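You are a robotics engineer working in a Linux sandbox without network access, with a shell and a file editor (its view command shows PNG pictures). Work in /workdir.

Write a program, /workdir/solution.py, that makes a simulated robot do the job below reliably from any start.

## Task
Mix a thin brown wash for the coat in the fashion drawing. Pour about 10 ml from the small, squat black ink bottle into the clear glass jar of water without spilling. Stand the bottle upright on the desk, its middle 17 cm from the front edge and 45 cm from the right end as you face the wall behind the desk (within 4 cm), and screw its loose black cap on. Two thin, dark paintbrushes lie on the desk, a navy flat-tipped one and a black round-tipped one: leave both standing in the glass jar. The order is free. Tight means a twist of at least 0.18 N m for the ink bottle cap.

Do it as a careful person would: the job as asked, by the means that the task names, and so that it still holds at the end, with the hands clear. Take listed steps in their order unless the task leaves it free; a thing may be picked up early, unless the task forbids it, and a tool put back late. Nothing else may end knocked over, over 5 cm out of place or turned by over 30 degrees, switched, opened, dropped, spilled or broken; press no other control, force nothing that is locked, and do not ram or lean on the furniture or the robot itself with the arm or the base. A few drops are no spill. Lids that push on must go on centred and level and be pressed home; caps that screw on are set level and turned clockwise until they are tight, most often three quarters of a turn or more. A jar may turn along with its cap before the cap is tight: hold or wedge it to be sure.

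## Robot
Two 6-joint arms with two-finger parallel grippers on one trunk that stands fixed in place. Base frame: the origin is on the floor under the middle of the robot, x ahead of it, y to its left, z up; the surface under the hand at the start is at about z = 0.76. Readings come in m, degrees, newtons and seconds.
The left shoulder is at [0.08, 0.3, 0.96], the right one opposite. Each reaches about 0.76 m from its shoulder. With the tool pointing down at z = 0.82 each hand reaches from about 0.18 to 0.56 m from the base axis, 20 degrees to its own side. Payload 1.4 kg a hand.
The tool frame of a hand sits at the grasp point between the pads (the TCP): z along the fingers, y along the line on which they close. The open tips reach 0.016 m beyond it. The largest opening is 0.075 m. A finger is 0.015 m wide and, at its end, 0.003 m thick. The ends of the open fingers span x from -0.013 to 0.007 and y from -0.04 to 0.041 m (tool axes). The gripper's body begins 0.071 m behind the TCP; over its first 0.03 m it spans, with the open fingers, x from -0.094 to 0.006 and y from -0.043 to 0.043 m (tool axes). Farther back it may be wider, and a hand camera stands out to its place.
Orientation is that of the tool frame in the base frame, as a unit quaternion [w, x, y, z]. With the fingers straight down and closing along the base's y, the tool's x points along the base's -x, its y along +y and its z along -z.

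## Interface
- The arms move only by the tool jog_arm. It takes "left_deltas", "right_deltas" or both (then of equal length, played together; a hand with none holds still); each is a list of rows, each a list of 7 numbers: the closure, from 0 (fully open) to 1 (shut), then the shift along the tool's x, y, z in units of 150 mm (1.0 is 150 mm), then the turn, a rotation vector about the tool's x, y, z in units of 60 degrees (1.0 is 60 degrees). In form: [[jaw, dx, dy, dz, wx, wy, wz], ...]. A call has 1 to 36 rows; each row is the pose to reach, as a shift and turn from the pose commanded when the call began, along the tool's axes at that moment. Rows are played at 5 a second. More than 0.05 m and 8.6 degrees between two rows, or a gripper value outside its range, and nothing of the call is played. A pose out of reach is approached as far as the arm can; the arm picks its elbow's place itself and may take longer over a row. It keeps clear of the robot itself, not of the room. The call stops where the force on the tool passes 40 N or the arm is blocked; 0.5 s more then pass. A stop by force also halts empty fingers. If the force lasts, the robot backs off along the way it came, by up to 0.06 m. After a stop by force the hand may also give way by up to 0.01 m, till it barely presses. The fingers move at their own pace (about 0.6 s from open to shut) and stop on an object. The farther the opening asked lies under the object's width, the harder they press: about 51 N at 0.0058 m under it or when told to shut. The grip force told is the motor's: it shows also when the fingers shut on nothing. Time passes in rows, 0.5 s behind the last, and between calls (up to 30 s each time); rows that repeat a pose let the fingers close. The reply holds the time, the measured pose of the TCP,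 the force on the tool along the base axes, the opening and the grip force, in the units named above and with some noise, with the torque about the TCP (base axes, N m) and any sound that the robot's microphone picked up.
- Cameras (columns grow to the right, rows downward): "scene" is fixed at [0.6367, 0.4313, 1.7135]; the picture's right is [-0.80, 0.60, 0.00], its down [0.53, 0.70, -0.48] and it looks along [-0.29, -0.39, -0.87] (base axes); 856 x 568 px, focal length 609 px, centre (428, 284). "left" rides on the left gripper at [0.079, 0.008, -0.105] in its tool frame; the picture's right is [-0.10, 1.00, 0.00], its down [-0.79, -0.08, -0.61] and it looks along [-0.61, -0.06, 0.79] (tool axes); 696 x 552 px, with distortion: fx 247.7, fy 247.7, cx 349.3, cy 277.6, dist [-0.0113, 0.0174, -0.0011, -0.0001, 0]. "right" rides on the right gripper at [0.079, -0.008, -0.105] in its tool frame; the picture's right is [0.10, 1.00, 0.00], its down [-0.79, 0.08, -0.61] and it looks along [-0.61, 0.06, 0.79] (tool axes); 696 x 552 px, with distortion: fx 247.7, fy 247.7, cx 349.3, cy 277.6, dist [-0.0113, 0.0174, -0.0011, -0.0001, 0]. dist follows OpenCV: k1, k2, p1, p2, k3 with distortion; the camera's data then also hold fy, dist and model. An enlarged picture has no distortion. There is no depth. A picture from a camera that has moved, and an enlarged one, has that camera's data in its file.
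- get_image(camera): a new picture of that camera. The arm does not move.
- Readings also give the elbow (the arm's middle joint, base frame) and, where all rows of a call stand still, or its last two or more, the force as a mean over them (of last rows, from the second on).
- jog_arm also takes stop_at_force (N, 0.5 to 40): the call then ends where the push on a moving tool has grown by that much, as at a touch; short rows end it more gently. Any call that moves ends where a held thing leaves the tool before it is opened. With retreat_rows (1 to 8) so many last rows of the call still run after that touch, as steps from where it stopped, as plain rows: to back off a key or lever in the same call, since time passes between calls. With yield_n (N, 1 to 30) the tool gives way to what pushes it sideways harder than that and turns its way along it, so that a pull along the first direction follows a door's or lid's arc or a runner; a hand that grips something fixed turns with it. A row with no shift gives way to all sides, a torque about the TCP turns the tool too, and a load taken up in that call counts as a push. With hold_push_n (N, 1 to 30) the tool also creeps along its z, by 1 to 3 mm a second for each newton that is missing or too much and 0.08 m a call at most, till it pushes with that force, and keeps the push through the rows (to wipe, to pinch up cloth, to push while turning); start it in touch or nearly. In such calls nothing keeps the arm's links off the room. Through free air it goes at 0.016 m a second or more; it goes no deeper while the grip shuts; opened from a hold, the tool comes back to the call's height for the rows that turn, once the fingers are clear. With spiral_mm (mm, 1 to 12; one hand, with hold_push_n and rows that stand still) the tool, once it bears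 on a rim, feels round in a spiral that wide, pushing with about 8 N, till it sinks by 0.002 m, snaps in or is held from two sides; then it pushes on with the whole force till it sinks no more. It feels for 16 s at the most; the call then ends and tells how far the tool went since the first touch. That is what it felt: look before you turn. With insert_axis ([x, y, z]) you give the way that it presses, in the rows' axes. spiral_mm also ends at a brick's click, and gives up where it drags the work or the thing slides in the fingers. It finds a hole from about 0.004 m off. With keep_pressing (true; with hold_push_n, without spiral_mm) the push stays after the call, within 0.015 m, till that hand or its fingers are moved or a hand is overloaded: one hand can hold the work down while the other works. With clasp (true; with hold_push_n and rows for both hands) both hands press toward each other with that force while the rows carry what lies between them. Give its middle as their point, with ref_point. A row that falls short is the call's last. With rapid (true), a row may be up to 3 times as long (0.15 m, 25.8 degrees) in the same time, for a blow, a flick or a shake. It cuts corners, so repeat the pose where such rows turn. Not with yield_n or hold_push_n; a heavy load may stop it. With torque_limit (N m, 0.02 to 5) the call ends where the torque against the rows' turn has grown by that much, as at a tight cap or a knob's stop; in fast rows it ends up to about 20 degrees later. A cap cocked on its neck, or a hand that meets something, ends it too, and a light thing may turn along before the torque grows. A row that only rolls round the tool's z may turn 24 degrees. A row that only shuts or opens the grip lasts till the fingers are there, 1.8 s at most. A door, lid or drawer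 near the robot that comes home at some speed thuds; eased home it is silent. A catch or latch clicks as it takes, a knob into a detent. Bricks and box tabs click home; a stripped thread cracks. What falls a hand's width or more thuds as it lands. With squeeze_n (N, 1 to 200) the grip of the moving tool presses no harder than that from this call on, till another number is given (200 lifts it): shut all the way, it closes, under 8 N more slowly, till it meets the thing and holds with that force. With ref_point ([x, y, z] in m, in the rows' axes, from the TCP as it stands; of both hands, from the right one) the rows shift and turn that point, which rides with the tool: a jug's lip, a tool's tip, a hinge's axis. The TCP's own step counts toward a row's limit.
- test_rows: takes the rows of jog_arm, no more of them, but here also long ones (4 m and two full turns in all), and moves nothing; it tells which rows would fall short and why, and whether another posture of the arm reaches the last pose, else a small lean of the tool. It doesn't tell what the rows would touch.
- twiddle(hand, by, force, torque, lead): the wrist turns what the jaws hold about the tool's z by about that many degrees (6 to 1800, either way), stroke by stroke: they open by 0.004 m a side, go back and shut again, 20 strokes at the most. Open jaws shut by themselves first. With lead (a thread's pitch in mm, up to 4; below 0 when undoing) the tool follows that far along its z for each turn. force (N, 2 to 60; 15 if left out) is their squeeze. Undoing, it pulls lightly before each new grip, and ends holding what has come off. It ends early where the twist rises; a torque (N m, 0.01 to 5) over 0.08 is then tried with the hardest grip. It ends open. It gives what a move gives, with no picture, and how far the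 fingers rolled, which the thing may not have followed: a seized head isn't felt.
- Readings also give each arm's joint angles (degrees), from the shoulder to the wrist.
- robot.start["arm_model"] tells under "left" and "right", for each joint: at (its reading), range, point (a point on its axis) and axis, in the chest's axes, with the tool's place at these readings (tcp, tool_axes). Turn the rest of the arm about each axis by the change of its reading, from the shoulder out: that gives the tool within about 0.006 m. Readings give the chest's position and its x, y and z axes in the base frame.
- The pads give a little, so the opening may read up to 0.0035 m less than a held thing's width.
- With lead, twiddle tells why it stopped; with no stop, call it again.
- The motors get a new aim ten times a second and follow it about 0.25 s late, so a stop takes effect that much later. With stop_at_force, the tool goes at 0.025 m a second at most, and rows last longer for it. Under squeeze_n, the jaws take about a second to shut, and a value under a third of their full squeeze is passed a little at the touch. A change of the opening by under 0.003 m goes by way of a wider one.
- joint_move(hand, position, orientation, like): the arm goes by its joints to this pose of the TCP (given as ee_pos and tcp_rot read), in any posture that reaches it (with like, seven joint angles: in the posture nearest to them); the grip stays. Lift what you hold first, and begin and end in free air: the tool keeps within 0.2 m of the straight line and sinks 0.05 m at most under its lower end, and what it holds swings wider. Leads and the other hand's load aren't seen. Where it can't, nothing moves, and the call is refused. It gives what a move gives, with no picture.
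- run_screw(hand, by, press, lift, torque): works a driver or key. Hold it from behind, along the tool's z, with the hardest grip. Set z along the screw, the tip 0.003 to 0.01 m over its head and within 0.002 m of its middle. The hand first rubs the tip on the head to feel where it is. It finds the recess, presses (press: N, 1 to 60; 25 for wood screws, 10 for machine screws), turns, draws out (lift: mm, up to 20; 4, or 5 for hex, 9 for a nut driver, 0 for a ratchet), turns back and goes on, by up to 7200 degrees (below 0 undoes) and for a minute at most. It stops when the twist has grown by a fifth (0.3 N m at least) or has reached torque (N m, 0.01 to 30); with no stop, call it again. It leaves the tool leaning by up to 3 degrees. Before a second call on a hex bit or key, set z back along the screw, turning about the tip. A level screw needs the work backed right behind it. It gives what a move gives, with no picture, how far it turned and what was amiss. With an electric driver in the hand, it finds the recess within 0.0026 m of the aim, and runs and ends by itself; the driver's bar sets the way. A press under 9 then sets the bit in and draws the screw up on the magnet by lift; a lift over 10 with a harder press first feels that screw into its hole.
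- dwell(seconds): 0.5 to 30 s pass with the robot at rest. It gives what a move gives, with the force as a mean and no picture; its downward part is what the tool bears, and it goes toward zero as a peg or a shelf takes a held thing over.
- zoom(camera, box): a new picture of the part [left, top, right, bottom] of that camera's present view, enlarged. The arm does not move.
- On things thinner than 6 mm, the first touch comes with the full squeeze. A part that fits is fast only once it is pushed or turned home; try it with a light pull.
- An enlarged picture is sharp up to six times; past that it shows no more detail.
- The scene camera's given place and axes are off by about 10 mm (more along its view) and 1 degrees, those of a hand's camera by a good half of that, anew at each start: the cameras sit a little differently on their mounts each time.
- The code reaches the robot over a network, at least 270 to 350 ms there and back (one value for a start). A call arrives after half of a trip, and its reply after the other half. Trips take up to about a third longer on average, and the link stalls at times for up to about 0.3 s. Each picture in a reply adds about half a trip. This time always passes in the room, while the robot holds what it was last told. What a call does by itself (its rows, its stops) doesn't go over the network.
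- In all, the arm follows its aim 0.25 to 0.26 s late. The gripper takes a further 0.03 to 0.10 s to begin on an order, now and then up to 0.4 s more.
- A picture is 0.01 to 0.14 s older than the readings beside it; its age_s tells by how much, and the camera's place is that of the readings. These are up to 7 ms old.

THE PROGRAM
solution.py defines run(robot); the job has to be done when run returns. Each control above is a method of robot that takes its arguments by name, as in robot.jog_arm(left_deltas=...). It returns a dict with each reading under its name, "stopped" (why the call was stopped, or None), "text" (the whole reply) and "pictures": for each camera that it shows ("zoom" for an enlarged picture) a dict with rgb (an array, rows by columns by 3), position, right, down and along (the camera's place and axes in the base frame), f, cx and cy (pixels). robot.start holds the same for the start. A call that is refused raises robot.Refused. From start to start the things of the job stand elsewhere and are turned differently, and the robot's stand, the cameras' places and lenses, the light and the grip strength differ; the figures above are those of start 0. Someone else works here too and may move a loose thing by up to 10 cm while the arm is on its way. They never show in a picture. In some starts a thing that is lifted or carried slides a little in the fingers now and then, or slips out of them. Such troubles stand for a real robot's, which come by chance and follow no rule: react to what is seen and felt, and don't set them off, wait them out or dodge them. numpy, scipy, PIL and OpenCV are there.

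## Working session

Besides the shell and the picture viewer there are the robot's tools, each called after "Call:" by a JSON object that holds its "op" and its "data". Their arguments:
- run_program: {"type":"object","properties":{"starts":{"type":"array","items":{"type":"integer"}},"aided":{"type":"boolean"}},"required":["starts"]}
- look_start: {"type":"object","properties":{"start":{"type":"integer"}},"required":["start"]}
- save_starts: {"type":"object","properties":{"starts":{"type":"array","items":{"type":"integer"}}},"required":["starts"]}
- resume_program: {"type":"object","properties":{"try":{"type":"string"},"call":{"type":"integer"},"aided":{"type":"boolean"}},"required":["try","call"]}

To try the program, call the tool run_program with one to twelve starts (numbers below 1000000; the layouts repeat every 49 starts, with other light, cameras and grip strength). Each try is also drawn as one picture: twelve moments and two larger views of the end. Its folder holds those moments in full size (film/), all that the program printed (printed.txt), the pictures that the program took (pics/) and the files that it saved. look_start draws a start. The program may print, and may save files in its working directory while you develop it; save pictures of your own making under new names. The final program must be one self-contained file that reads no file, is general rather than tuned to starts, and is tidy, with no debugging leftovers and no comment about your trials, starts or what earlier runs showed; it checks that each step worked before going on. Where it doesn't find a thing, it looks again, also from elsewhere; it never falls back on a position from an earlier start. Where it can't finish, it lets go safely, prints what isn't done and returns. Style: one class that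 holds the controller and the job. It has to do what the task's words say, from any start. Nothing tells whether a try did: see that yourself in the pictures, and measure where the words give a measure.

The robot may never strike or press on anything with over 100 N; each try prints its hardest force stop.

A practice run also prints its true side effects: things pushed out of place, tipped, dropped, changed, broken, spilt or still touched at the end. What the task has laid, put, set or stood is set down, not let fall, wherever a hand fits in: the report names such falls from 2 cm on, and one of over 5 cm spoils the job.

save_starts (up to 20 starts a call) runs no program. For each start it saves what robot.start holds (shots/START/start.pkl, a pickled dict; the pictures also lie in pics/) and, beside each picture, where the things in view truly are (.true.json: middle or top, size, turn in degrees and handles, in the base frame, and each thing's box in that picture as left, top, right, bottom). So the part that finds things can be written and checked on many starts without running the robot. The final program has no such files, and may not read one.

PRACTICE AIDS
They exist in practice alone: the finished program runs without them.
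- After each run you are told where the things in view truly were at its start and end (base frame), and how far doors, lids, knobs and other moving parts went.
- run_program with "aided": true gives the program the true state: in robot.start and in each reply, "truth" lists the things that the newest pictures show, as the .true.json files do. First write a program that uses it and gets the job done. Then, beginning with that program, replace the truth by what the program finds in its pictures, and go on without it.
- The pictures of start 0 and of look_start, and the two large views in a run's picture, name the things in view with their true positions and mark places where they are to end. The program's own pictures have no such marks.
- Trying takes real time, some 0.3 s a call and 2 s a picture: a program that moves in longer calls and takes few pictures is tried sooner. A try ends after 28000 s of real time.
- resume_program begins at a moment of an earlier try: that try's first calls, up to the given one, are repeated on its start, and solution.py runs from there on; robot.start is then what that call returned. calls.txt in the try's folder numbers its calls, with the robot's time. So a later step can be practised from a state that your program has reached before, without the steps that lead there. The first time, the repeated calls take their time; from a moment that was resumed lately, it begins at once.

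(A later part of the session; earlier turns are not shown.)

```bash
cd /workdir && sed -n 20,80p src/50_control.py; cat src/60_survey.py
```

```text
        self.plan = make_plan((0.1, -0.66), (0.88, 0.66), 0.001)
        self.reference = None
        self.fixes = []                                      # where hand cameras were located against the desk
        self.tips = {}
        self.desk = None
        self.posts = {}                                      # upright obstacles: centre, radius, top
        self.floor = HIGH_FLOOR
        self.where = {}                                      # the poses of the things on the desk
        self.level = None                                    # the height of the water's surface
        self.standing = {}                                   # the poses of the brushes in the jar, from its foot
        self.gaps = None                                     # the distance to clutter, on the grid
        self.done = set()
        self.pours = 0
        self.turned = 0                                      # how far the cap has been screwed on
        self.troubled = False

    # ------------------------------------------------------------ where the arms are

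    def call(self, name, **arguments):
        reply = getattr(self.robot, name)(**arguments)
        if 'left_ee_pos' in reply:
            self.now = reply
        return reply

    def joints(self, hand):
        """The joint readings, sharpened with the finer reading of the TCP."""
        j, s = self.now[hand + '_joint angles'], SIDE[hand]
        q = np.array([-s * j[0], j[1], j[3], j[4], -s * (j[5] - 90), -s * j[6]])
        p = forward(hand, q + np.r_[np.zeros((1, 6)), 0.01 * np.eye(6)])[:, :3, 3]
        J = (p[1:] - p[0]).T / 0.01
        return q + J.T @ np.linalg.solve(J @ J.T + 0.003 ** 2 * np.eye(3), self.now[hand + '_ee_pos'] - p[0])

    def opening(self, hand):
        return self.now[hand + '_opening']

    @staticmethod
    def foot(hand, errors):
        return pose(p=errors[15:] / 1000) @ pivot(turned(errors[12:15]), shoulder(hand))

    def true_chain(self, hand, q, errors=None, slack=None):
        errors = self.errors[hand] if errors is None else errors
        slack = self.slack[hand] if slack is None else slack
        q = q + errors[:6] + sag(hand, q) + np.multiply.outer(slack, np.eye(6)[0])
        foot = self.foot(hand, errors)
        return [foot @ frame for frame in chain(hand, q)]

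    def tcp(self, hand):
        return self.true_chain(hand, self.joints(hand))[-1]

    def mount(self, hand, errors=None):
        errors = self.errors[hand] if errors is None else errors
        return camera_mount(hand) @ pose(turned(errors[6:9]), errors[9:12] / 1000)

    def camera(self, hand):
        return self.tcp(hand) @ self.mount(hand)

    def solve(self, hand, T):
        """The joint readings at which the TCP truly is at T."""
        q = inverse(hand, inv(self.foot(hand, self.errors[hand])) @ T)
        return q - self.errors[hand][:6] - sag(hand, q) - self.slack[hand] * np.eye(6)[0]


    # ------------------------------------------------------------ looking

    def mask_arms(self, view, hands=SIDE):
        """Marks the pixels that the arms may cover."""
        covered = np.zeros(view.clear.shape, np.uint8)
        for hand in hands:
            centres, radii = self.balls(hand, self.joints(hand))
            depths = (centres - view.T[:3, 3]) @ view.T[:3, 2]
            for uv, radius, depth in zip(project(view, centres), radii, depths):
                if depth > 0.02 and uv[0] > -9000:
                    size = int(view.f * (radius + 0.012) / depth * 1.15)
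                    cv2.circle(covered, (int(uv[0]), int(uv[1])), size, 1, -1)
        view.clear &= covered == 0

    def mask_own_hand(self, view, hand):
        """Marks the pixels that the camera's own gripper covers."""
        local = SimpleNamespace(**{**vars(view), 'T': self.mount(hand)})
        fingers = finger_points(self.opening(hand))
        body = np.stack(grid((-0.1, -0.04, 0.008), (-0.07, 0, 0.07), (-0.06, -0.09, -0.105)), -1)
        covered = np.zeros(view.clear.shape, np.uint8)
        for part in (fingers[fingers[:, 1] < 0], fingers[fingers[:, 1] > 0], body):
            uv = project(local, part) if len(part) else np.zeros((0, 2))
            if np.any(uv[:, 0] > -9000):
                cv2.fillConvexPoly(covered, cv2.convexHull(uv[uv[:, 0] > -9000].astype(np.int32)), 1)
        size = 2 * int(view.f / 90) + 1
        view.clear &= cv2.dilate(covered, np.ones((size, size), np.uint8)) == 0

    def zoom(self, camera, T, points, least):
        """An enlarged picture around points, at least so many pixels of the whole view wide."""
        whole = make_view(self.lenses[camera], T)
        uv = project(whole, np.atleast_2d(points))
        uv = uv[uv[:, 0] > -9000]
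        size = np.array(whole.rgb.shape[1::-1])
        if not len(uv):
            return None
        low, high = np.clip(uv.min(0), 0, size), np.clip(uv.max(0), 0, size)
        if np.any(uv.max(0) < 8) or np.any(uv.min(0) > size - 8):
            return None
        half = size / 2 * min(max(((high - low) / size).max(), least / size[0]), 1)
        middle = np.clip((low + high) / 2, half, size - half)
        box = [int(v) for v in np.r_[middle - half, middle + half]]
        view = make_view(self.call('zoom', camera=camera, box=box)['pictures']['zoom'], T)
        view.hand = camera if camera in SIDE else None
        self.mask_arms(view, [hand for hand in SIDE if hand != camera])
        if view.hand:
            self.mask_own_hand(view, camera)
        return view

    def look(self, hand, rough=False):
        """A picture of a hand's camera. Where it shows enough of the desk, it adds to the arm's calibration."""
        picture = self.call('get_image', camera=hand)['pictures'][hand]
        view = make_view(picture, self.camera(hand))
        view.hand = hand
        self.mask_arms(view, [OTHER[hand]])
        self.mask_own_hand(view, hand)
        view.fix = locate(view, self.plan, self.reference, rough)
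        if view.fix:
            view.fix.hand, view.fix.q, view.fix.slack = hand, self.joints(hand), self.slack[hand]
            self.fixes.append(view.fix)
            if not rough:
                self.fit_arms()
        return view

    def scene_tiles(self):
        """The desk within reach, as enlarged pictures of the scene camera."""
        tiles = []
        for x, y in zip(*grid((0.3, 0.66), (-0.42, 0.0, 0.42))):
            corners = on_desk(np.stack(grid((x - 0.19, x + 0.19), (y - 0.22, y + 0.22)), -1))
            tiles.append(self.zoom('scene', self.scene, corners, 140))
        return [tile for tile in tiles if tile is not None]

    def draw_reference(self, tiles):
        total, count = 0, 0
        for tile in tiles:
            tile.T = self.scene
            pattern, mask = grain(tile, self.plan)
            total, count = total + pattern, count + mask
        self.reference = (total / np.maximum(count, 1)).astype(np.float32)

    # ------------------------------------------------------------ calibration

    def arm_misfit(self, hand, errors, carry=lambda T: T):
        """How far an arm with these errors is from explaining its camera's fixes, in standard deviations."""
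        misfit = [(errors - ERROR_MEAN) / ERROR_SPREAD]
        mount, fixes = self.mount(hand, errors), [fix for fix in self.fixes if fix.hand == hand]
        if fixes:
            q, slack = np.array([fix.q for fix in fixes]), np.array([fix.slack for fix in fixes])
            model = self.true_chain(hand, q, errors, slack)[-1] @ mount
            seen = carry(np.array([fix.T for fix in fixes]))
            off = np.c_[turn_of(seen[:, :3, :3] @ inv(model)[:, :3, :3]), (seen - model)[:, :3, 3] * 1000]
            misfit.append((off / np.hypot([fix.spread for fix in fixes], (0.08,) * 3 + (0.35,) * 3)).ravel())
        if hand in self.tips:
            tips = apply(inv(mount), FINGER_TIPS)
            misfit.append((tips / tips[:, 2:] - self.tips[hand])[:, :2].ravel() / 0.003)
        return np.concatenate(misfit)

    def fit_arms(self):
        for hand in SIDE:
            self.errors[hand] = least_squares(lambda errors: self.arm_misfit(hand, errors), self.errors[hand],
                                              loss='soft_l1', f_scale=2, x_scale=ERROR_SPREAD, max_nfev=8).x

    def calibrate(self):
        """Finds the scene camera's true pose and the errors of both arms from the fixes."""
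        seen = [(fix.points - self.scene[:3, 3]) @ self.scene[:3, :3] for fix in self.fixes]

        def refit(tilt):
            scene = nudged(self.scene, np.r_[tilt, 0, 0, 0, 0])
            return scene, [fit_camera(fix.T, fix.directions, hit(scene, s)) for fix, s in zip(self.fixes, seen)]

        tilt = least_squares(lambda t: np.concatenate([fit[1] for fit in refit(t - 1)[1]] + [(t - 1) * 0.3]),
                             np.ones(2), loss='soft_l1', f_scale=0.4, diff_step=0.02, max_nfev=8).x - 1
        self.scene, fits = refit(tilt)
        for fix, fit in zip(self.fixes, fits):
            fix.T = fit[0]
        centre = on_desk(self.scene[:3, 3])

        def carried(x, T):
            R = rot(EZ, x[2])
            return pose(R @ T[..., :3, :3],
                        centre + (1 + x[3] / 1000) * (T[..., :3, 3] - centre) @ R.T + np.r_[x[:2], 0] / 1000)

        def misfit(x):
            return np.concatenate([x[:4] / (12, 12, 1.2, 20)] + [self.arm_misfit(hand, errors, lambda T: carried(x, T))
                                                                 for hand, errors in zip(SIDE, np.split(x[4:], 2))])

        x = least_squares(misfit, np.r_[np.zeros(4), ERROR_MEAN, ERROR_MEAN], max_nfev=15).x
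        x = least_squares(misfit, x, loss='soft_l1', f_scale=2, max_nfev=15).x
        self.errors = dict(zip(SIDE, np.split(x[4:], 2)))
        self.scene = carried(x, self.scene)
        for fix in self.fixes:
            fix.T = carried(x, fix.T)

    def park(self, hand):
        """Draws an arm back to its own side, out of the cameras' way."""
        postures = np.array([(SIDE[hand] * 58, *bends, 0, 0.0) for bends in ((-5, 112, 38), (-20, 135, 25))])
        parked = postures[np.argmax(np.minimum(self.room(hand, postures, OPEN, ('other',), False), 0))]
        if np.abs(self.joints(hand) - parked).max() > 3:
            self.jaw[hand] = self.jaw[hand] if self.held[hand] else OPEN
            self.travel(hand, parked)

    def park_both(self, first):
        """Draws both arms back; the second goes first if it is in the way."""
        try:
            self.park(first)
        except RuntimeError:
            self.park(OTHER[first])
            self.park(first)
        self.park(OTHER[first])

    def survey_postures(self, hand, count):
        """Varied postures from which a hand's camera sees much of the desk's grain."""
        n = 2500
        place = np.c_[self.random.uniform((0.22, -0.6), (0.68, 0.6), (n, 2)), self.random.uniform(0.92, 1.0, n)]
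        heading = heading_of(place - shoulder(hand)) + self.random.uniform(-90, 90, n)
        R = leaning(heading, self.random.uniform(0, 60, n)) @ rot(EZ, self.random.uniform(-180, 180, n))
        q = self.solve(hand, pose(R, place))
        q = q[(joint_room(q) > 6) & (q[:, 2] > 48) & (q[:, 2] < 140) & (q[:, 1] > -30)]
        q = q[self.room(hand, q) > 0.03]
        known = ndimage.uniform_filter((self.reference != 0).astype(np.float32), 31)
        through = np.c_[np.stack(grid(np.linspace(-1.1, 1.1, 9), np.linspace(-1.0, -0.15, 5)), -1), np.ones(45)]
        share = []
        for T in self.true_chain(hand, q)[-1] @ self.mount(hand):
            points = hit(T, through)
            near = ((through @ T[:3, :3].T)[:, 2] < 0) & (np.linalg.norm(points - T[:3, 3], axis=1) < 0.5)
            share.append(np.mean(near * sample(known, cells(self.plan, points))))
        share = np.array(share)
        if not len(q):
            return []
        q = q[share >= min(0.45, np.sort(share)[::-1][:40][-1])]
        scale = np.array([18, 18, 25, 25, 18, 55])
        chosen = [np.argmin(np.linalg.norm((q - np.median(q, 0)) / scale, axis=1))]
        while len(chosen) < min(count, len(q)):
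            chosen.append(np.argmax(cdist(q / scale, q[chosen] / scale).min(1)))
        left, order = list(q[chosen]), [self.joints(hand)]
        while left:
            order.append(left.pop(int(np.argmin([np.abs(p - order[-1]).max() for p in left]))))
        return order[1:]

    def tour(self, hand, count, rough=False):
        """Pictures of a hand's camera from all over the desk."""
        views = []
        for q in self.survey_postures(hand, count):
            path = self.route(hand, q)
            if path is not None and not self.follow(hand, path):
                self.call('dwell', seconds=0.5)
                views.append(self.look(hand, rough=rough))
        return views

    def survey(self):
        """Finds the desk, calibrates the cameras and the arms, and gives the pictures taken."""
        first, self.fixes = make_view(self.lenses['scene']), []
        self.desk = find_desk([first])[0]
        for hand in SIDE:
            self.anchor(hand)
            self.slide(hand, shifted(self.tcp(hand), 0.035 * EZ), speed=0.6)
            self.park(hand)
        whole = make_view(self.call('get_image', camera='scene')['pictures']['scene'], self.scene)
        self.desk = find_desk([first, whole])[0]
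        tiles = self.scene_tiles()
        self.draw_reference(tiles)
        views = []
        for hand in SIDE:
            for count in (7, 6):
                views += [view for view in self.tour(hand, count, rough=True) if view.fix]
                if sum(view.hand == hand for view in views) >= 5:
                    break
            else:
                raise RuntimeError(f'the {hand} camera does not recognise the desk')
            self.tips[hand] = finger_tips([view for view in views if view.hand == hand], hand)
            self.park(hand)
        self.calibrate()
        self.draw_reference(tiles)
        whole.T = self.scene
        for view in views:
            view.T = view.fix.T
        views = tiles + views
        self.desk, complete = find_desk([whole] + views)
        for hand in ('right', 'left'):
            if not complete:
                self.desk, complete = find_desk([whole] + views + self.tour(hand, 8))
                self.park(hand)
        return views
```

```bash
cd /workdir && cat src/70_handle.py
```

```text
    # ------------------------------------------------------------ keeping track of the things

    def note(self, name, T):
        """Records where a thing stands or lies; None takes it off the desk."""
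        self.where.pop(name, None)
        self.posts.pop(name, None)
        if T is not None:
            self.where[name] = T
            if name in POSTS:
                self.posts[name] = (T[:3, 3], *POSTS[name])
        for brush, stand in self.standing.items() if name == 'jar' and T is not None else ():
            for k, point in enumerate(apply(T @ stand, np.linspace(0.12, BRUSHES[brush][3], 5)[:, None] * EZ)):
                self.posts[brush, k] = (point, 0.007, point[2])

    def place(self, name):
        """Where a thing is; the desk is searched again if that is not known."""
        if name not in self.where:
            self.look_around()
        if name not in self.where:
            raise RuntimeError(f'the {name} is not to be seen')
        return self.where[name][:3, 3]

    def shape(self, name):
        if name in BRUSHES:
            return rod(*BRUSHES[name][1:3])
        return CAP if name == 'cap' else CAPPED if 'cap on' in self.done else BOTTLE

    def take_stock(self, views):
        """Finds the things that the job still needs, and maps the clutter around them."""
        self.where.clear()
        water = find_jar(views, search_plan(self.desk, 0.002), self.level)
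        if water is not None:
            self.level = self.level or water[2]
            self.note('jar', pose(p=on_desk(water)))
        hiding = [(self.place('jar'), JAR_RADIUS + 0.003, self.level + 0.003)] if 'jar' in self.where else []
        bottle = find_bottle(views, search_plan(self.desk, 0.002), self.shape('bottle'), hiding)
        if bottle is not None:
            self.note('bottle', pose(p=bottle))
            hiding.append(self.posts['bottle'])
        if 'cap on' not in self.done:
            self.note('cap', find_cap(views, search_plan(self.desk, 0.001), hiding))
        lying_about = [name for name in BRUSHES if f'{name} in the jar' not in self.done]
        for name, T in find_brushes(views, search_plan(self.desk, 0.001, depth=0.44), lying_about, hiding).items():
            self.note(name, T)
        bare, known = from_above(views, self.plan, 0.004, ('desk',), hiding)
        x, y, _ = np.moveaxis(apply(inv(self.desk), self.plan.points), -1, 0)
        clutter = ndimage.binary_opening((bare < 0.5) & known)
        for centre, radius, _ in self.posts.values():
            clutter &= np.linalg.norm(self.plan.points - centre, axis=-1) > 1.2 * radius
        self.gaps = ndimage.distance_transform_edt(~clutter & (x > 0) & (y > 0)).astype(np.float32) * self.plan.step
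        self.floor = LOW_FLOOR

    def look_around(self):
        """Searches the desk with all three cameras."""
        self.park_both('right')
        self.floor = HIGH_FLOOR
        views = self.scene_tiles()
        for hand in SIDE:
            views += self.tour(hand, 5)
            self.park(hand)
        self.take_stock(views)

    def observe(self, hand, point, taken=()):
        """A free hand's picture of a point from above, from another side than those taken; None if out of reach."""
        n = 3000
        R = leaning(self.random.uniform(-180, 180, n), self.random.uniform(-20, 50, n))
        sight = unit(np.c_[self.random.normal(0, 0.45, (n, 2)), -np.ones(n)])
        cameras = point - sight * self.random.uniform(0.2, 0.3, (n, 1))
        poses = pose(R, cameras - R @ self.mount(hand)[:3, 3])
        seen = apply(inv(poses @ self.mount(hand)), point)
        centred = (np.abs(seen[:, 0]) < 0.7 * seen[:, 2]) & (np.abs(seen[:, 1] / seen[:, 2] + 0.45) < 0.25)
        centres, radii = self.balls(OTHER[hand], self.joints(OTHER[hand]), loaded=False)
        free = (np.linalg.norm(np.cross(centres - point, sight[centred, None]), axis=-1) - radii).min(1)
        score = self.ease(hand, poses[centred, None], least=0.03) + 2 * np.minimum(free / 0.06, 1)
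        for view in taken:
            score += 3 * np.minimum(np.linalg.norm(sight[centred] - unit(point - view.T[:3, 3]), axis=1), 0.6)
        if not len(score) or score.max() < -9:
            return None
        self.travel(hand, poses[centred][np.argmax(score)])
        self.call('dwell', seconds=0.5)
        return self.look(hand)

    def surface(self):
        return on_desk(self.place('jar'), self.level - DESK)

    def jar_pictures(self, helper):
        """Ever more pictures that show the jar: the scene camera's, then a free hand's or else the other hand's."""
        rim, views = self.surface() + WATER_RADIUS * rot(EZ, HEADINGS)[..., 0], []
        for k in range(3):
            if k == 0:
                view = self.zoom('scene', self.scene, around(self.surface(), 0.15), 140)
            else:
                view = self.observe(helper, self.surface(), views) or self.look(OTHER[helper])
                self.park(helper)
            if view is not None and shown(view, rim).mean() > 0.7:
                views.append(view)
                yield views

    def jar_in_place(self, helper):
        """Looks whether the jar still stands where it did; if it has been moved, its new place is noted."""
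        before, views = self.surface(), []
        for views in self.jar_pictures(helper):
            water = find_jar(views, search_plan(self.desk, 0.002, before), self.level, [before])
            if water is not None and np.linalg.norm((water - before)[:2]) < 0.006:
                return True
            if water is not None and len(views) > 1:
                self.note('jar', pose(p=on_desk(water)))
                return False
        if views:
            raise RuntimeError('the jar is not where it was')
        return True

    def close_up(self, hand, name, T, spread, reach=0.006):
        """A thing's pose as a hand's camera shows it enlarged; None if it is not about there."""
        balls = COVERS[name]
        corners = np.concatenate([around(apply(T, along * EZ), radius + 0.015) for along, radius in balls])
        view = self.zoom(hand, self.camera(hand), corners, 116)
        if view is None:
            return None
        T, support = fit_shape([view], T, self.shape(name), spread, reach, least=0.25)
        return T if support > 0.35 else None

    def recheck(self, hand, name):
        """Measures a thing on the desk anew from close by."""
        before = self.where[name]
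        T = self.close_up(hand, name, before, (3, 0, 0, 0, 4, 1) if name in BRUSHES else (0, 0, 0, 5, 5, 1.5))
        if T is None or np.linalg.norm((T - before)[:3, 3]) > 0.012:
            raise RuntimeError(f'the {name} is not where it was')
        self.note(name, T)

    # ------------------------------------------------------------ choosing poses

    def ease(self, hand, poses, opening=None, ignore=(), least=0.002, **options):
        """How comfortably an arm takes every pose of each row, up to 2; far below zero where it cannot."""
        q = self.solve(hand, poses)
        joints = joint_room(q).min(1)
        room, good = np.full(len(q), -1.0), joints > 2
        if good.any():
            each = self.room(hand, q[good].reshape(-1, 6), opening, ignore, **options)
            room[good] = each.reshape(good.sum(), -1).min(1)
        return np.where(room > least, np.minimum(joints / 15, 1) + np.minimum(room / (least + 0.023), 1), -99)

    def gap(self, points, ignore=()):
        """The free room on the desk around points."""
        gap = sample(self.gaps, cells(self.plan, points))
        for name, (centre, radius, _) in self.posts.items():
            if name not in ignore:
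                gap = np.minimum(gap, np.linalg.norm((points - centre)[..., :2], axis=-1) - radius)
        return gap

    def grasps(self, name, leans):
        """Tool poses for taking a thing off the desk, from all sides."""
        place, T = self.place(name), self.where[name]
        if name in BRUSHES:
            back, lean, along = grid((0, 180), leans, np.linspace(0.08, BRUSHES[name][2] - 0.014, 5))
            return pinches(on_desk(apply(T, along[:, None] * EZ), 0.0003), leaning(heading_of(T[:3, 2]) + back, lean))
        R = leaning(*grid(np.arange(-180, 180, 5), leans))
        return pinches(on_desk(place, 0.003), R) if name == 'cap' else pose(R, on_desk(place, 0.018) - R @ PAD)

    def best_grasp(self, hand, name, poses):
        """The score of the best grasp, and that grasp; fingers that would come down on clutter count against it."""
        opening = WIDTHS[name] + CLEARANCE
        points = apply(poses, finger_points(opening))
        low = points[..., 2] < DESK + 0.011
        crowded = (low * np.clip(1 - self.gap(points, [name]) / 0.003, 0, 1)).sum(1) / np.maximum(low.sum(1), 1)
        score = self.ease(hand, np.stack([poses, hover(poses)], 1), opening, ('desk', 'other', name))
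        score -= 4 * crowded * (name not in BRUSHES)
        return score.max(), poses[np.argmax(score)]

    def best_stand(self, hand, held, spots, bonus):
        """The score of the best way to put a thing down, and the tool's pose for it. The bonus rates each spot
        with the thing turned by each of the headings; other free spots are second best, the nearer the better."""
        others = self.free_spots(held.name)
        bonus = np.concatenate([np.broadcast_to(b.reshape(len(b), -1), (len(b), len(HEADINGS))).ravel()
                                for b in (bonus - bonus.max(), -5 - 8 * cdist(others, spots).min(1))])
        poses = placings(np.r_[spots, others]) @ held.rest @ inv(held.T)
        gap = self.gap(apply(poses @ held.T, COVERS[held.name][:, :1] * EZ), [held.name]) - COVERS[held.name][:, 1]
        rough = np.where(gap.min(1) > 0.002, np.minimum(joint_room(self.solve(hand, poses)) / 15, 1) + bonus, -99)
        rough[joint_room(self.solve(hand, hover(poses))) < 2] = -99
        best = np.argsort(-rough)[:400]
        score = self.ease(hand, np.stack([poses[best], hover(poses[best])], 1), WIDTHS[held.name] + 0.02,
                          ('desk', 'other', held.name), loaded=False)
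        score += np.where(rough[best] > -50, bonus[best] + np.minimum(gap[best].min(1) / 0.02, 1), -99)
        return score.max(), poses[best[np.argmax(score)]]

    def free_spots(self, name):
        """Spots on the desk with room for a thing, on a grid through the bottle's goal."""
        local = GOAL + np.stack(grid(np.arange(-5, 12), np.arange(-20, 40), [0]), -1) * 0.02
        spots = apply(self.desk, local)
        reach = cdist(spots[:, :2], [shoulder(hand)[:2] for hand in SIDE]).min(1)
        return spots[(self.gap(spots, [name]) > 0.035) & (reach < 0.6)]

    def sweeps(self, hand, spots):
        """For a hand that turns a cap over each spot: the heading to begin at, and how far it can turn from there."""
        headings = heading_of(spots - shoulder(hand))[:, None] + np.arange(105, -106, -15)
        poses = pose(leaning(headings, 0 * headings), spots[:, None] + 0.058 * EZ).reshape(-1, 4, 4)
        free = self.ease(hand, np.stack([poses, shifted(poses, 0.09 * EZ)], 1), 0.045, ('bottle', 'cap', 'other'),
                         0.012, loaded=False).reshape(headings.shape) > 0
        runs = free.astype(int)
        for k in range(runs.shape[1] - 2, -1, -1):
            runs[:, k] *= 1 + runs[:, k + 1]
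        return headings[np.arange(len(spots)), runs.argmax(1)], 15.0 * (runs.max(1) - 1)

    def working_spots(self, hand, name):
        """Spots where a hand can work on a thing from above, and how good they are."""
        spots = self.free_spots(name)
        reach = np.linalg.norm((spots - shoulder(hand))[:, :2], axis=1)
        spots, reach = spots[reach < 0.5], reach[reach < 0.5]
        bonus = self.sweeps(hand, spots)[1] / 70 - 5 * np.abs(reach - 0.37) if len(spots) else reach
        for other in {'bottle', 'cap'} & set(self.where) - {name}:
            bonus += 10 * np.minimum(np.linalg.norm(spots - self.place(other), axis=1) - 0.16, 0)
        return spots[bonus > 1], bonus[bonus > 1]

    # ------------------------------------------------------------ taking and leaving

    @staticmethod
    def grasped(name, T, tool, rest=None):
        """The record of a thing in the hand: its pose in the tool frame, and how it would rest at the origin."""
        held = between_pads(inv(tool) @ T)
        if rest is None:
            x = unit(np.cross(tool[:3, 1], T[:3, 2]))
            rest = pose(np.c_[x, np.cross(T[:3, 2], x), T[:3, 2]], T[2, 3] * EZ)
        return SimpleNamespace(name=name, T=held, reached=WIDTHS[name], rest=rest)

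    def shut(self, hand, name, width):
        """Shuts the fingers on a thing of a known width."""
        reached = self.grip(hand, 0, SQUEEZES[name], 7)
        if not max(width - 0.005, 0.0008) < reached < width + 0.003:
            self.grip(hand, min(width + 0.012, OPEN))
            raise RuntimeError(f'the {hand} hand has missed the {name}')

    def hold(self, hand, name, T, rest=None):
        """Takes hold of a thing at T; rest is its pose on the desk, if it is not lying there now."""
        self.shut(hand, name, WIDTHS[name])
        self.held[hand] = self.grasped(name, T, self.tcp(hand), rest)
        self.held[hand].reached = self.opening(hand)

    def holding(self, hand):
        """Whether a hand still has what it took."""
        if self.held[hand] and self.opening(hand) < max(0.4 * self.held[hand].reached, self.held[hand].reached - 0.008):
            self.held[hand] = None
        return self.held[hand] is not None

    def check_hold(self, hand):
        name = self.held[hand].name
        if not self.holding(hand):
            raise RuntimeError(f'the {name} has slipped out of the {hand} hand')

    def measure_held(self, hand):
        """Sees how far the bottle or the cap has slid between the fingers; tells whether it showed."""
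        self.check_hold(hand)
        held = self.held[hand]
        if held.name in BRUSHES:
            return False
        T = self.close_up(hand, held.name, self.tcp(hand) @ held.T, (0.3, 0.3, 0, 4, 0.5, 4), 0.008)
        if T is not None:
            held.T = pose(held.T[:3, :3], apply(inv(self.tcp(hand)), T[:3, 3]))
        return T is not None

    def approach(self, hand, name, grasp, opening, wait=None):
        """Brings a hand near a thing on the desk and looks again; gives the grasp as the thing then lies."""
        relative, wait = inv(self.where[name]) @ grasp, hover(grasp) if wait is None else wait
        self.jaw[hand] = opening
        self.travel(hand, wait)
        self.settle(hand, wait, 0.003)
        self.look(hand)
        self.recheck(hand, name)
        return self.where[name] @ relative

    def close_in(self, hand, name, grasp, opening):
        """Brings the open fingers to either side of a thing on the desk."""
        relative = inv(self.where[name]) @ grasp
        self.shift(hand, shifted(self.approach(hand, name, grasp, opening), 0.004 * EZ), tolerance=0.0012)
        if name not in BRUSHES:
            self.recheck(hand, name)
        self.shift(hand, self.where[name] @ relative, 0.15, tolerance=0.0008, point=TIP * EZ)

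    def pick(self, hand, name, grasp):
        """Takes a thing off the desk; gives its pose in the tool frame as it was before the lift."""
        self.park(OTHER[hand])
        self.jar_in_place(OTHER[hand])
        self.close_in(hand, name, grasp, WIDTHS[name] + CLEARANCE)
        self.hold(hand, name, self.where[name])
        self.note(name, None)
        self.measure_held(hand)
        seat = self.held[hand].T
        self.shift(hand, lifted(self.tcp(hand)), 0.3)
        self.check_hold(hand)
        return seat

    def put(self, hand, spots, bonus):
        """Sets what a hand holds down on the best of the spots, or near them, and draws the hand back."""
        held = self.held[hand]
        score, T = self.best_stand(hand, held, spots, bonus)
        if score < -50:
            raise RuntimeError(f'the {hand} hand finds no place for the {held.name}')
        self.travel(hand, lifted(T), level=held.name == 'bottle', speed=0.7)
        before = held.T
        self.measure_held(hand)
        T = T @ before @ inv(held.T)
        self.shift(hand, shifted(T, 0.005 * EZ), 0.3, tolerance=0.0015)
        self.shift(hand, shifted(T, -0.001 * EZ), 0.1)
        self.bear_down(hand, 4)
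        self.bear_down(hand, 0.5)
        self.check_hold(hand)
        rest = self.tcp(hand) @ held.T
        self.let_go(hand)
        self.note(held.name, shifted(pose(rot(EZ, heading_of(rest[:3, 1]) - heading_of(held.rest[:3, 1]))) @ held.rest,
                                     rest[:3, 3] * (1, 1, 0)))
        self.shift(hand, hover(self.tcp(hand)))
        self.recheck(hand, held.name)

    def carry(self, name, spots, bonus):
        """Brings a thing to the best of the spots that a hand can take it to, or nearer to them."""
        if not len(spots):
            raise RuntimeError(f'there is no free place for the {name}')
        plans = [(-99, None, None)]
        for hand, lean in product(SIDE, (0, 15, 30, 42, 49, 54)):
            score, grasp = self.best_grasp(hand, name, self.grasps(name, [lean]))
            if score > -9:
                score += self.best_stand(hand, self.grasped(name, self.where[name], grasp), spots, bonus)[0]
                plans.append((score - lean / 100, hand, grasp))
        score, hand, grasp = max(plans, key=lambda plan: plan[0])
        if score < -50:
            raise RuntimeError(f'the {name} cannot be brought to its place')
        self.pick(hand, name, grasp)
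        self.put(hand, spots, bonus)

    def bear_down(self, hand, force):
        """Changes the force with which a hand presses down; it eases off where it has got to."""
        aim = self.aim[hand] if force > self.press[hand] else self.joints(hand)
        self.send(hand, [aim] * (3 + int(abs(force - self.press[hand]) / 4)), press=force)

    def let_go(self, hand):
        self.grip(hand, WIDTHS[self.held[hand].name] + 0.02, rows=4)
        self.held[hand] = None
        if self.press[hand]:
            self.bear_down(hand, 0)

    def shift(self, hand, T, speed=0.4, **options):
        stopped = self.slide(hand, T, speed, **options)
        if stopped:
            raise RuntimeError(f'the {hand} hand was stopped: {stopped}')
```

```bash
cd /workdir && sed -n 1,270p src/80_job.py
```

```text
    # ------------------------------------------------------------ pouring

    def pouring(self, hand, held, heading, tilt):
        """Tool poses that tip the bottle's mouth down over the jar, away from a heading. While the bottle is
        nearly upright it stays beside the jar, on the shoulder's side."""
        jar, t = self.place('jar'), np.radians(tilt)[..., None]
        home = (shoulder(hand) - jar) * (1, 1, 0)
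        beside = max(np.linalg.norm(home) - 0.44, 0.08) * np.maximum(1 - t / np.radians(50), 0) * unit(home)
        height = JAR_HEIGHT + 0.006 + BOTTLE_HEIGHT * np.maximum(np.cos(t), 0) + (BOTTLE_WIDTH / 2 + LIP[0]) * np.sin(t)
        R = rot(EZ, heading) @ rot(EY, -tilt)
        return pose(R, jar + beside + THROW * rot(EZ, heading)[..., 0] + height * EZ - R @ LIP) @ inv(held.T)

    def best_pour(self, hand, held):
        """The score of the best heading to pour from, and that heading."""
        heading, tilt = np.meshgrid(np.arange(-180, 180, 7.5), (0, 15, 30, 45, 60, 75, POUR_TILT + 3), indexing='ij')
        poses = self.pouring(hand, held, heading, tilt)
        score = self.ease(hand, poses, BOTTLE_WIDTH, ('bottle', 'other'), 0.004, loaded=False)
        score -= np.nan_to_num(np.abs(np.diff(self.solve(hand, poses), axis=1)).max((1, 2))) / 40
        return score.max(), heading[np.argmax(score), 0]

    def pour_plan(self):
        """The hand that pours and its grasp, after bringing the bottle nearer if need be."""
        for _ in range(3):
            plans = []
            for hand, lean in product(SIDE, (-8, 0, 8)):
                poses = self.grasps('bottle', [lean])
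                score, grasp = self.best_grasp(hand, 'bottle', poses)
                pour = self.best_pour(hand, self.grasped('bottle', self.where['bottle'], poses[0]))[0]
                plans.append((score + pour - abs(lean) / 30, pour, hand, grasp))
            score, _, hand, grasp = max(plans, key=lambda plan: plan[0])
            if score > -9:
                return hand, grasp
            _, pour, hand, _ = max(plans, key=lambda plan: plan[1])
            if pour < -9:
                break
            self.carry('bottle', *self.working_spots(hand, 'bottle'))
        raise RuntimeError('no hand can pour from the bottle into the jar')

    def tipped(self, hand):
        return np.degrees(np.arccos(np.clip((self.tcp(hand) @ self.held[hand].T)[2, 2], -1, 1)))

    def tip(self, hand, heading, tilt, speed):
        """Tips the bottle on from where it is."""
        tilts = np.linspace(self.tipped(hand), tilt, 3 + int(abs(tilt - self.tipped(hand))))
        path = self.solve(hand, self.pouring(hand, self.held[hand], np.full(len(tilts), heading), tilts))
        if joint_room(path).min() < -2 or self.follow(hand, np.r_[[self.joints(hand)], path[1:]], speed):
            raise RuntimeError('the bottle cannot be tipped')

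    def in_seat(self, hand, seat):
        """Whether the bottle sits as it was grasped. A swivel about the fingers' line hardly changes its outline,
        but it then shows farther across them."""
        return self.measure_held(hand) and abs((inv(seat) @ self.held[hand].T)[0, 3]) < 0.0014

    def bring_to_jar(self, hand):
        """Carries the bottle upright to the jar's side; gives the heading to pour from."""
        for _ in range(4):
            score, heading = self.best_pour(hand, self.held[hand])
            if score < -9:
                break
            self.travel(hand, self.pouring(hand, self.held[hand], heading, np.zeros(())), level=True, speed=0.7)
            if self.jar_in_place(OTHER[hand]):
                return heading
        raise RuntimeError('the bottle cannot be brought over the jar')

    def tip_out(self, hand, seat):
        """Tips the bottle to the angle at which 10 ml have run out: briskly, as a trickle would creep down its neck.
        Does not begin if the bottle has swivelled in the fingers; tells whether it has poured."""
        heading = self.bring_to_jar(hand)
        try:
            self.tip(hand, heading, 55, 0.6)
            if not self.in_seat(hand, seat):
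                return False
            self.tip(hand, heading, 68, 0.3)
            self.settle(hand, self.pouring(hand, self.held[hand], heading, np.array(68.0)), 0.0015)
            self.tip(hand, heading, POUR_TILT, 0.5)
            self.call('dwell', seconds=3)
            self.check_hold(hand)
            return True
        finally:
            if self.holding(hand):
                self.tip(hand, heading, 0, 0.6)

    def ink_has_arrived(self, helper):
        """Looks whether the water has turned dark or, if the ink is slow to mix, has risen."""
        for views in self.jar_pictures(helper):
            T, support = fit_shape(views, pose(p=self.surface()), SURFACE, (0, 0, 0, 0.5, 0.5, 5), 0.006, 'pale', 0.06)
            inky = find_inky_water(views, search_plan(self.desk, 0.002, self.surface()), self.level)
            if inky is not None or (support > 0.35 and T[2, 3] > self.level + 0.0006):
                return True
        return False

    def pour(self):
        """Pours, and stands the bottle ready for its cap. Tipping it to the same angle again adds nothing if the ink
        has run out already, so that is done once more at most."""
        hand, grasp = self.pour_plan()
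        spots, home = self.capping_spots(), on_desk(self.place('bottle'))
        if not self.tip_out(hand, self.pick(hand, 'bottle', grasp)):
            return self.put(hand, home[None], np.zeros(1))
        self.pours += 1
        self.done.add('ink poured')
        self.put(hand, *spots)
        self.park(hand)
        if self.pours == 1 and not self.ink_has_arrived(hand):
            self.done.remove('ink poured')

    # ------------------------------------------------------------ fetching the cap

    def drag_cap(self, hand):
        """Draws a far cap nearer, the hand lying on its side and bearing on the far rim with its shut fingers; tells
        whether it could."""
        cap = on_desk(self.place('cap'))
        toward = heading_of(cap - shoulder(hand))
        heading, lean, roll = grid(toward + np.arange(-45, 46, 7.5), np.arange(40, 63, 2.5), (-90, 90))
        R, way = leaning(heading, lean) @ rot(EZ, roll), rot(EZ, heading)[..., 0]
        poses = pose(R, cap + 0.02 * way + (CAP_HEIGHT + 0.001) * EZ - TIP * R[..., 2])
        waits, ends = shifted(poses, 0.04 * EZ - 0.065 * way), shifted(poses, -DRAG * way)
        score = self.ease(hand, np.stack([waits, shifted(poses, 0.015 * EZ), poses, ends], 1), 0, ('desk', 'other', 'cap'))
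        track = cap - way[:, None] * np.linspace(0.02, DRAG, 7)[:, None]
        score += np.minimum(self.gap(track, ['cap']) / 0.02, 1).mean(1) - lean / 40 - np.abs(heading - toward) / 60
        if score.max() < -9:
            return False
        k = np.argmax(score)
        self.park(OTHER[hand])
        self.jar_in_place(OTHER[hand])
        begin = self.approach(hand, 'cap', poses[k], 0.04, waits[k])
        self.jaw[hand] = 0
        self.shift(hand, shifted(begin, 0.012 * EZ), tolerance=0.0015, point=TIP * EZ)
        self.shift(hand, begin, 0.15)
        self.bear_down(hand, 2.5)
        self.shift(hand, shifted(self.tcp(hand), -DRAG * way[k]), 0.15)
        self.bear_down(hand, 0)
        self.shift(hand, shifted(self.tcp(hand), 0.02 * EZ), 0.2)
        self.shift(hand, shifted(self.tcp(hand), 0.02 * EZ - 0.06 * way[k]))
        self.grip(hand, 0.04)
        self.note('cap', shifted(self.where['cap'], (0.02 - CAP_WIDTH / 2 - DRAG) * way[k]))
        self.recheck(hand, 'cap')
        return True

    def meeting(self, hand):
        """A tool pose at which a hand holds out the cap, and one in the cap's frame for the other to take it."""
        other, n = OTHER[hand], 40000
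        R = leaning(self.random.uniform(-150, 150, n), self.random.uniform(0, 100, n))
        gives = pose(R @ rot(EZ, self.random.uniform(-180, 180, n)),
                     self.random.uniform((0.24, -0.16, DESK + 0.04), (0.55, 0.16, DESK + 0.19), (n, 3)))
        takes = pose(rot(EZ, self.random.choice((-90, 90), n)), (CAP_HEIGHT - TIP) * EZ)
        q, p = (self.solve(arm, np.stack([T, backed(T, 0.05)], 1))
                for arm, T in ((hand, gives), (other, gives @ self.held[hand].T @ takes)))
        rough = np.minimum(np.minimum(joint_room(q).min(1), joint_room(p).min(1)) / 15, 1)
        rough = np.where(rough > 0.2, rough + 3 * (DESK - gives[:, 2, 3]), -99)
        best = np.argsort(-rough)[:300]
        room = np.minimum(self.room(hand, q[best].reshape(-1, 6), ignore=('other',)),
                          self.room(other, p[best].reshape(-1, 6), 0.045, ('other',))).reshape(len(best), -1).min(1)
        score = rough[best] + np.where(room > 0.01, np.minimum(room / 0.03, 1), -99)
        for k in best[np.argsort(-score)[:np.sum(score > -9)]]:
            if min(self.room(other, p[k], 0.045, loaded=False, other=mine).min() for mine in q[k]) > 0.002:
                return gives[k], takes[k]
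        raise RuntimeError('the hands find no place to meet')

    def hand_over(self, hand):
        """Passes the cap to the other hand, which takes it from its closed top."""
        other, held = OTHER[hand], self.held[hand]
        give, take = self.meeting(hand)
        self.travel(hand, give)
        self.measure_held(hand)
        self.jaw[other] = CAP_WIDTH + 0.02
        self.travel(other, backed(self.tcp(hand) @ held.T @ take, 0.05))
        self.measure_held(hand)
        T = self.tcp(hand) @ held.T
        self.shift(other, backed(T @ take, 0.025), tolerance=0.0015)
        self.shift(other, T @ take, 0.25, tolerance=0.0008)
        self.hold(other, 'cap', T, cap_at(on_desk((0, 0), CAP_HEIGHT)))
        self.let_go(hand)
        self.shift(hand, backed(self.tcp(hand), 0.05))
        self.check_hold(other)
        self.park(hand)

    def turn_cap_over(self, hand):
        """Gets a cap that lies open side up into a hand, by way of the other; tells whether they could reach it."""
        for _ in range(3):
            score, grasp = self.best_grasp(OTHER[hand], 'cap', self.grasps('cap', np.arange(0, 48, 2.5)))
            if score > 0:
                self.pick(OTHER[hand], 'cap', grasp)
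                self.hand_over(OTHER[hand])
                return True
            if not self.drag_cap(OTHER[hand]):
                break
        return False

    def fetch_cap(self, hand):
        """Gets the cap into a hand, open side away from it."""
        self.place('cap')
        if self.where['cap'][2, 2] > 0:
            if self.turn_cap_over(hand):
                return
            if not self.turn_cap_over(OTHER[hand]):
                raise RuntimeError('the cap is out of reach')
            self.put(OTHER[hand], *self.working_spots(hand, 'cap'))
        for _ in range(3):
            score, grasp = self.best_grasp(hand, 'cap', self.grasps('cap', [0]))
            if score > 0:
                return self.pick(hand, 'cap', grasp)
            self.carry('cap', *self.working_spots(hand, 'cap'))
        raise RuntimeError('the cap cannot be grasped')

    # ------------------------------------------------------------ screwing the cap on

    def capping_spots(self):
        """Spots near the goal where the cap can be screwed on, if possible also tightened, and how good they are."""
        for hand in sorted(SIDE, key=lambda hand: np.linalg.norm(shoulder(hand) - apply(self.desk, GOAL))):
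            spots, bonus = self.working_spots(hand, 'bottle')
            if len(spots):
                return self.bracing_spots(spots, bonus)
        raise RuntimeError('there is no free place for the bottle')

    def capping_plan(self):
        """The hand that turns the cap, its heading at the start of a stroke, and the stroke's angle."""
        for _ in range(3):
            spot = on_desk(self.place('bottle'))
            plans = [(hand, *(values[0] for values in self.sweeps(hand, spot[None]))) for hand in SIDE]
            plans = [plan for plan in plans if plan[2] >= 90]
            if plans:
                return min(plans, key=lambda plan: np.linalg.norm(shoulder(plan[0]) - apply(self.desk, GOAL)))
            self.carry('bottle', *self.capping_spots())
        raise RuntimeError('no hand can turn the cap')

    def over_neck(self, hand, heading, height):
        """The tool pose that holds the cap level over the bottle, with its top at a height."""
        return cap_at(on_desk(self.place('bottle'), height), heading) @ inv(self.held[hand].T)

    def lay_cap_on(self, hand, heading):
        """Lays the cap on the bottle's neck; tells whether it has gone over it."""
        self.travel(hand, self.over_neck(hand, heading, 0.12))
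        if not self.measure_held(hand):
            raise RuntimeError('the cap does not sit well in the hand')
        self.look(hand)
        self.recheck(hand, 'bottle')
        self.shift(hand, self.over_neck(hand, heading, 0.085), 0.6)
        self.recheck(hand, 'bottle')
        rim = apply(self.held[hand].T, CAP_HEIGHT * EZ)
        self.shift(hand, self.over_neck(hand, heading, 0.065), tolerance=0.0006, point=rim)
        self.shift(hand, self.over_neck(hand, heading, 0.053), 0.15)
        self.bear_down(hand, 6)
        self.bear_down(hand, 10)
        if (self.tcp(hand) @ self.held[hand].T)[2, 3] > DESK + 0.0565:
            self.bear_down(hand, 0)
            self.shift(hand, self.over_neck(hand, heading, 0.1), 0.3)
            return False
        return True

    def turn_cap(self, hand, heading, sweep):
        """Turns the cap clockwise, pressing on it so that the desk holds the bottle, and lets go of it."""
        held = self.held[hand]
        try:
            self.bear_down(hand, 14)
            poses = cap_at((self.tcp(hand) @ held.T)[:3, 3], heading - np.linspace(0, sweep, 60)) @ inv(held.T)
            if self.follow(hand, self.solve(hand, poses)):
                raise RuntimeError('the cap cannot be turned')
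        finally:
            self.bear_down(hand, 0)
            self.note('bottle', pose(p=on_desk((self.tcp(hand) @ held.T)[:3, 3])))
            self.let_go(hand)
            self.slide(hand, hover(self.tcp(hand)))

    def start_cap(self):
        """Sets the cap on the bottle and gives it its first turn."""
        hand, heading, sweep = self.capping_plan()
        self.fetch_cap(hand)
        if not any(self.lay_cap_on(hand, heading) for _ in range(3)):
            raise RuntimeError('the cap does not go over the neck')
```

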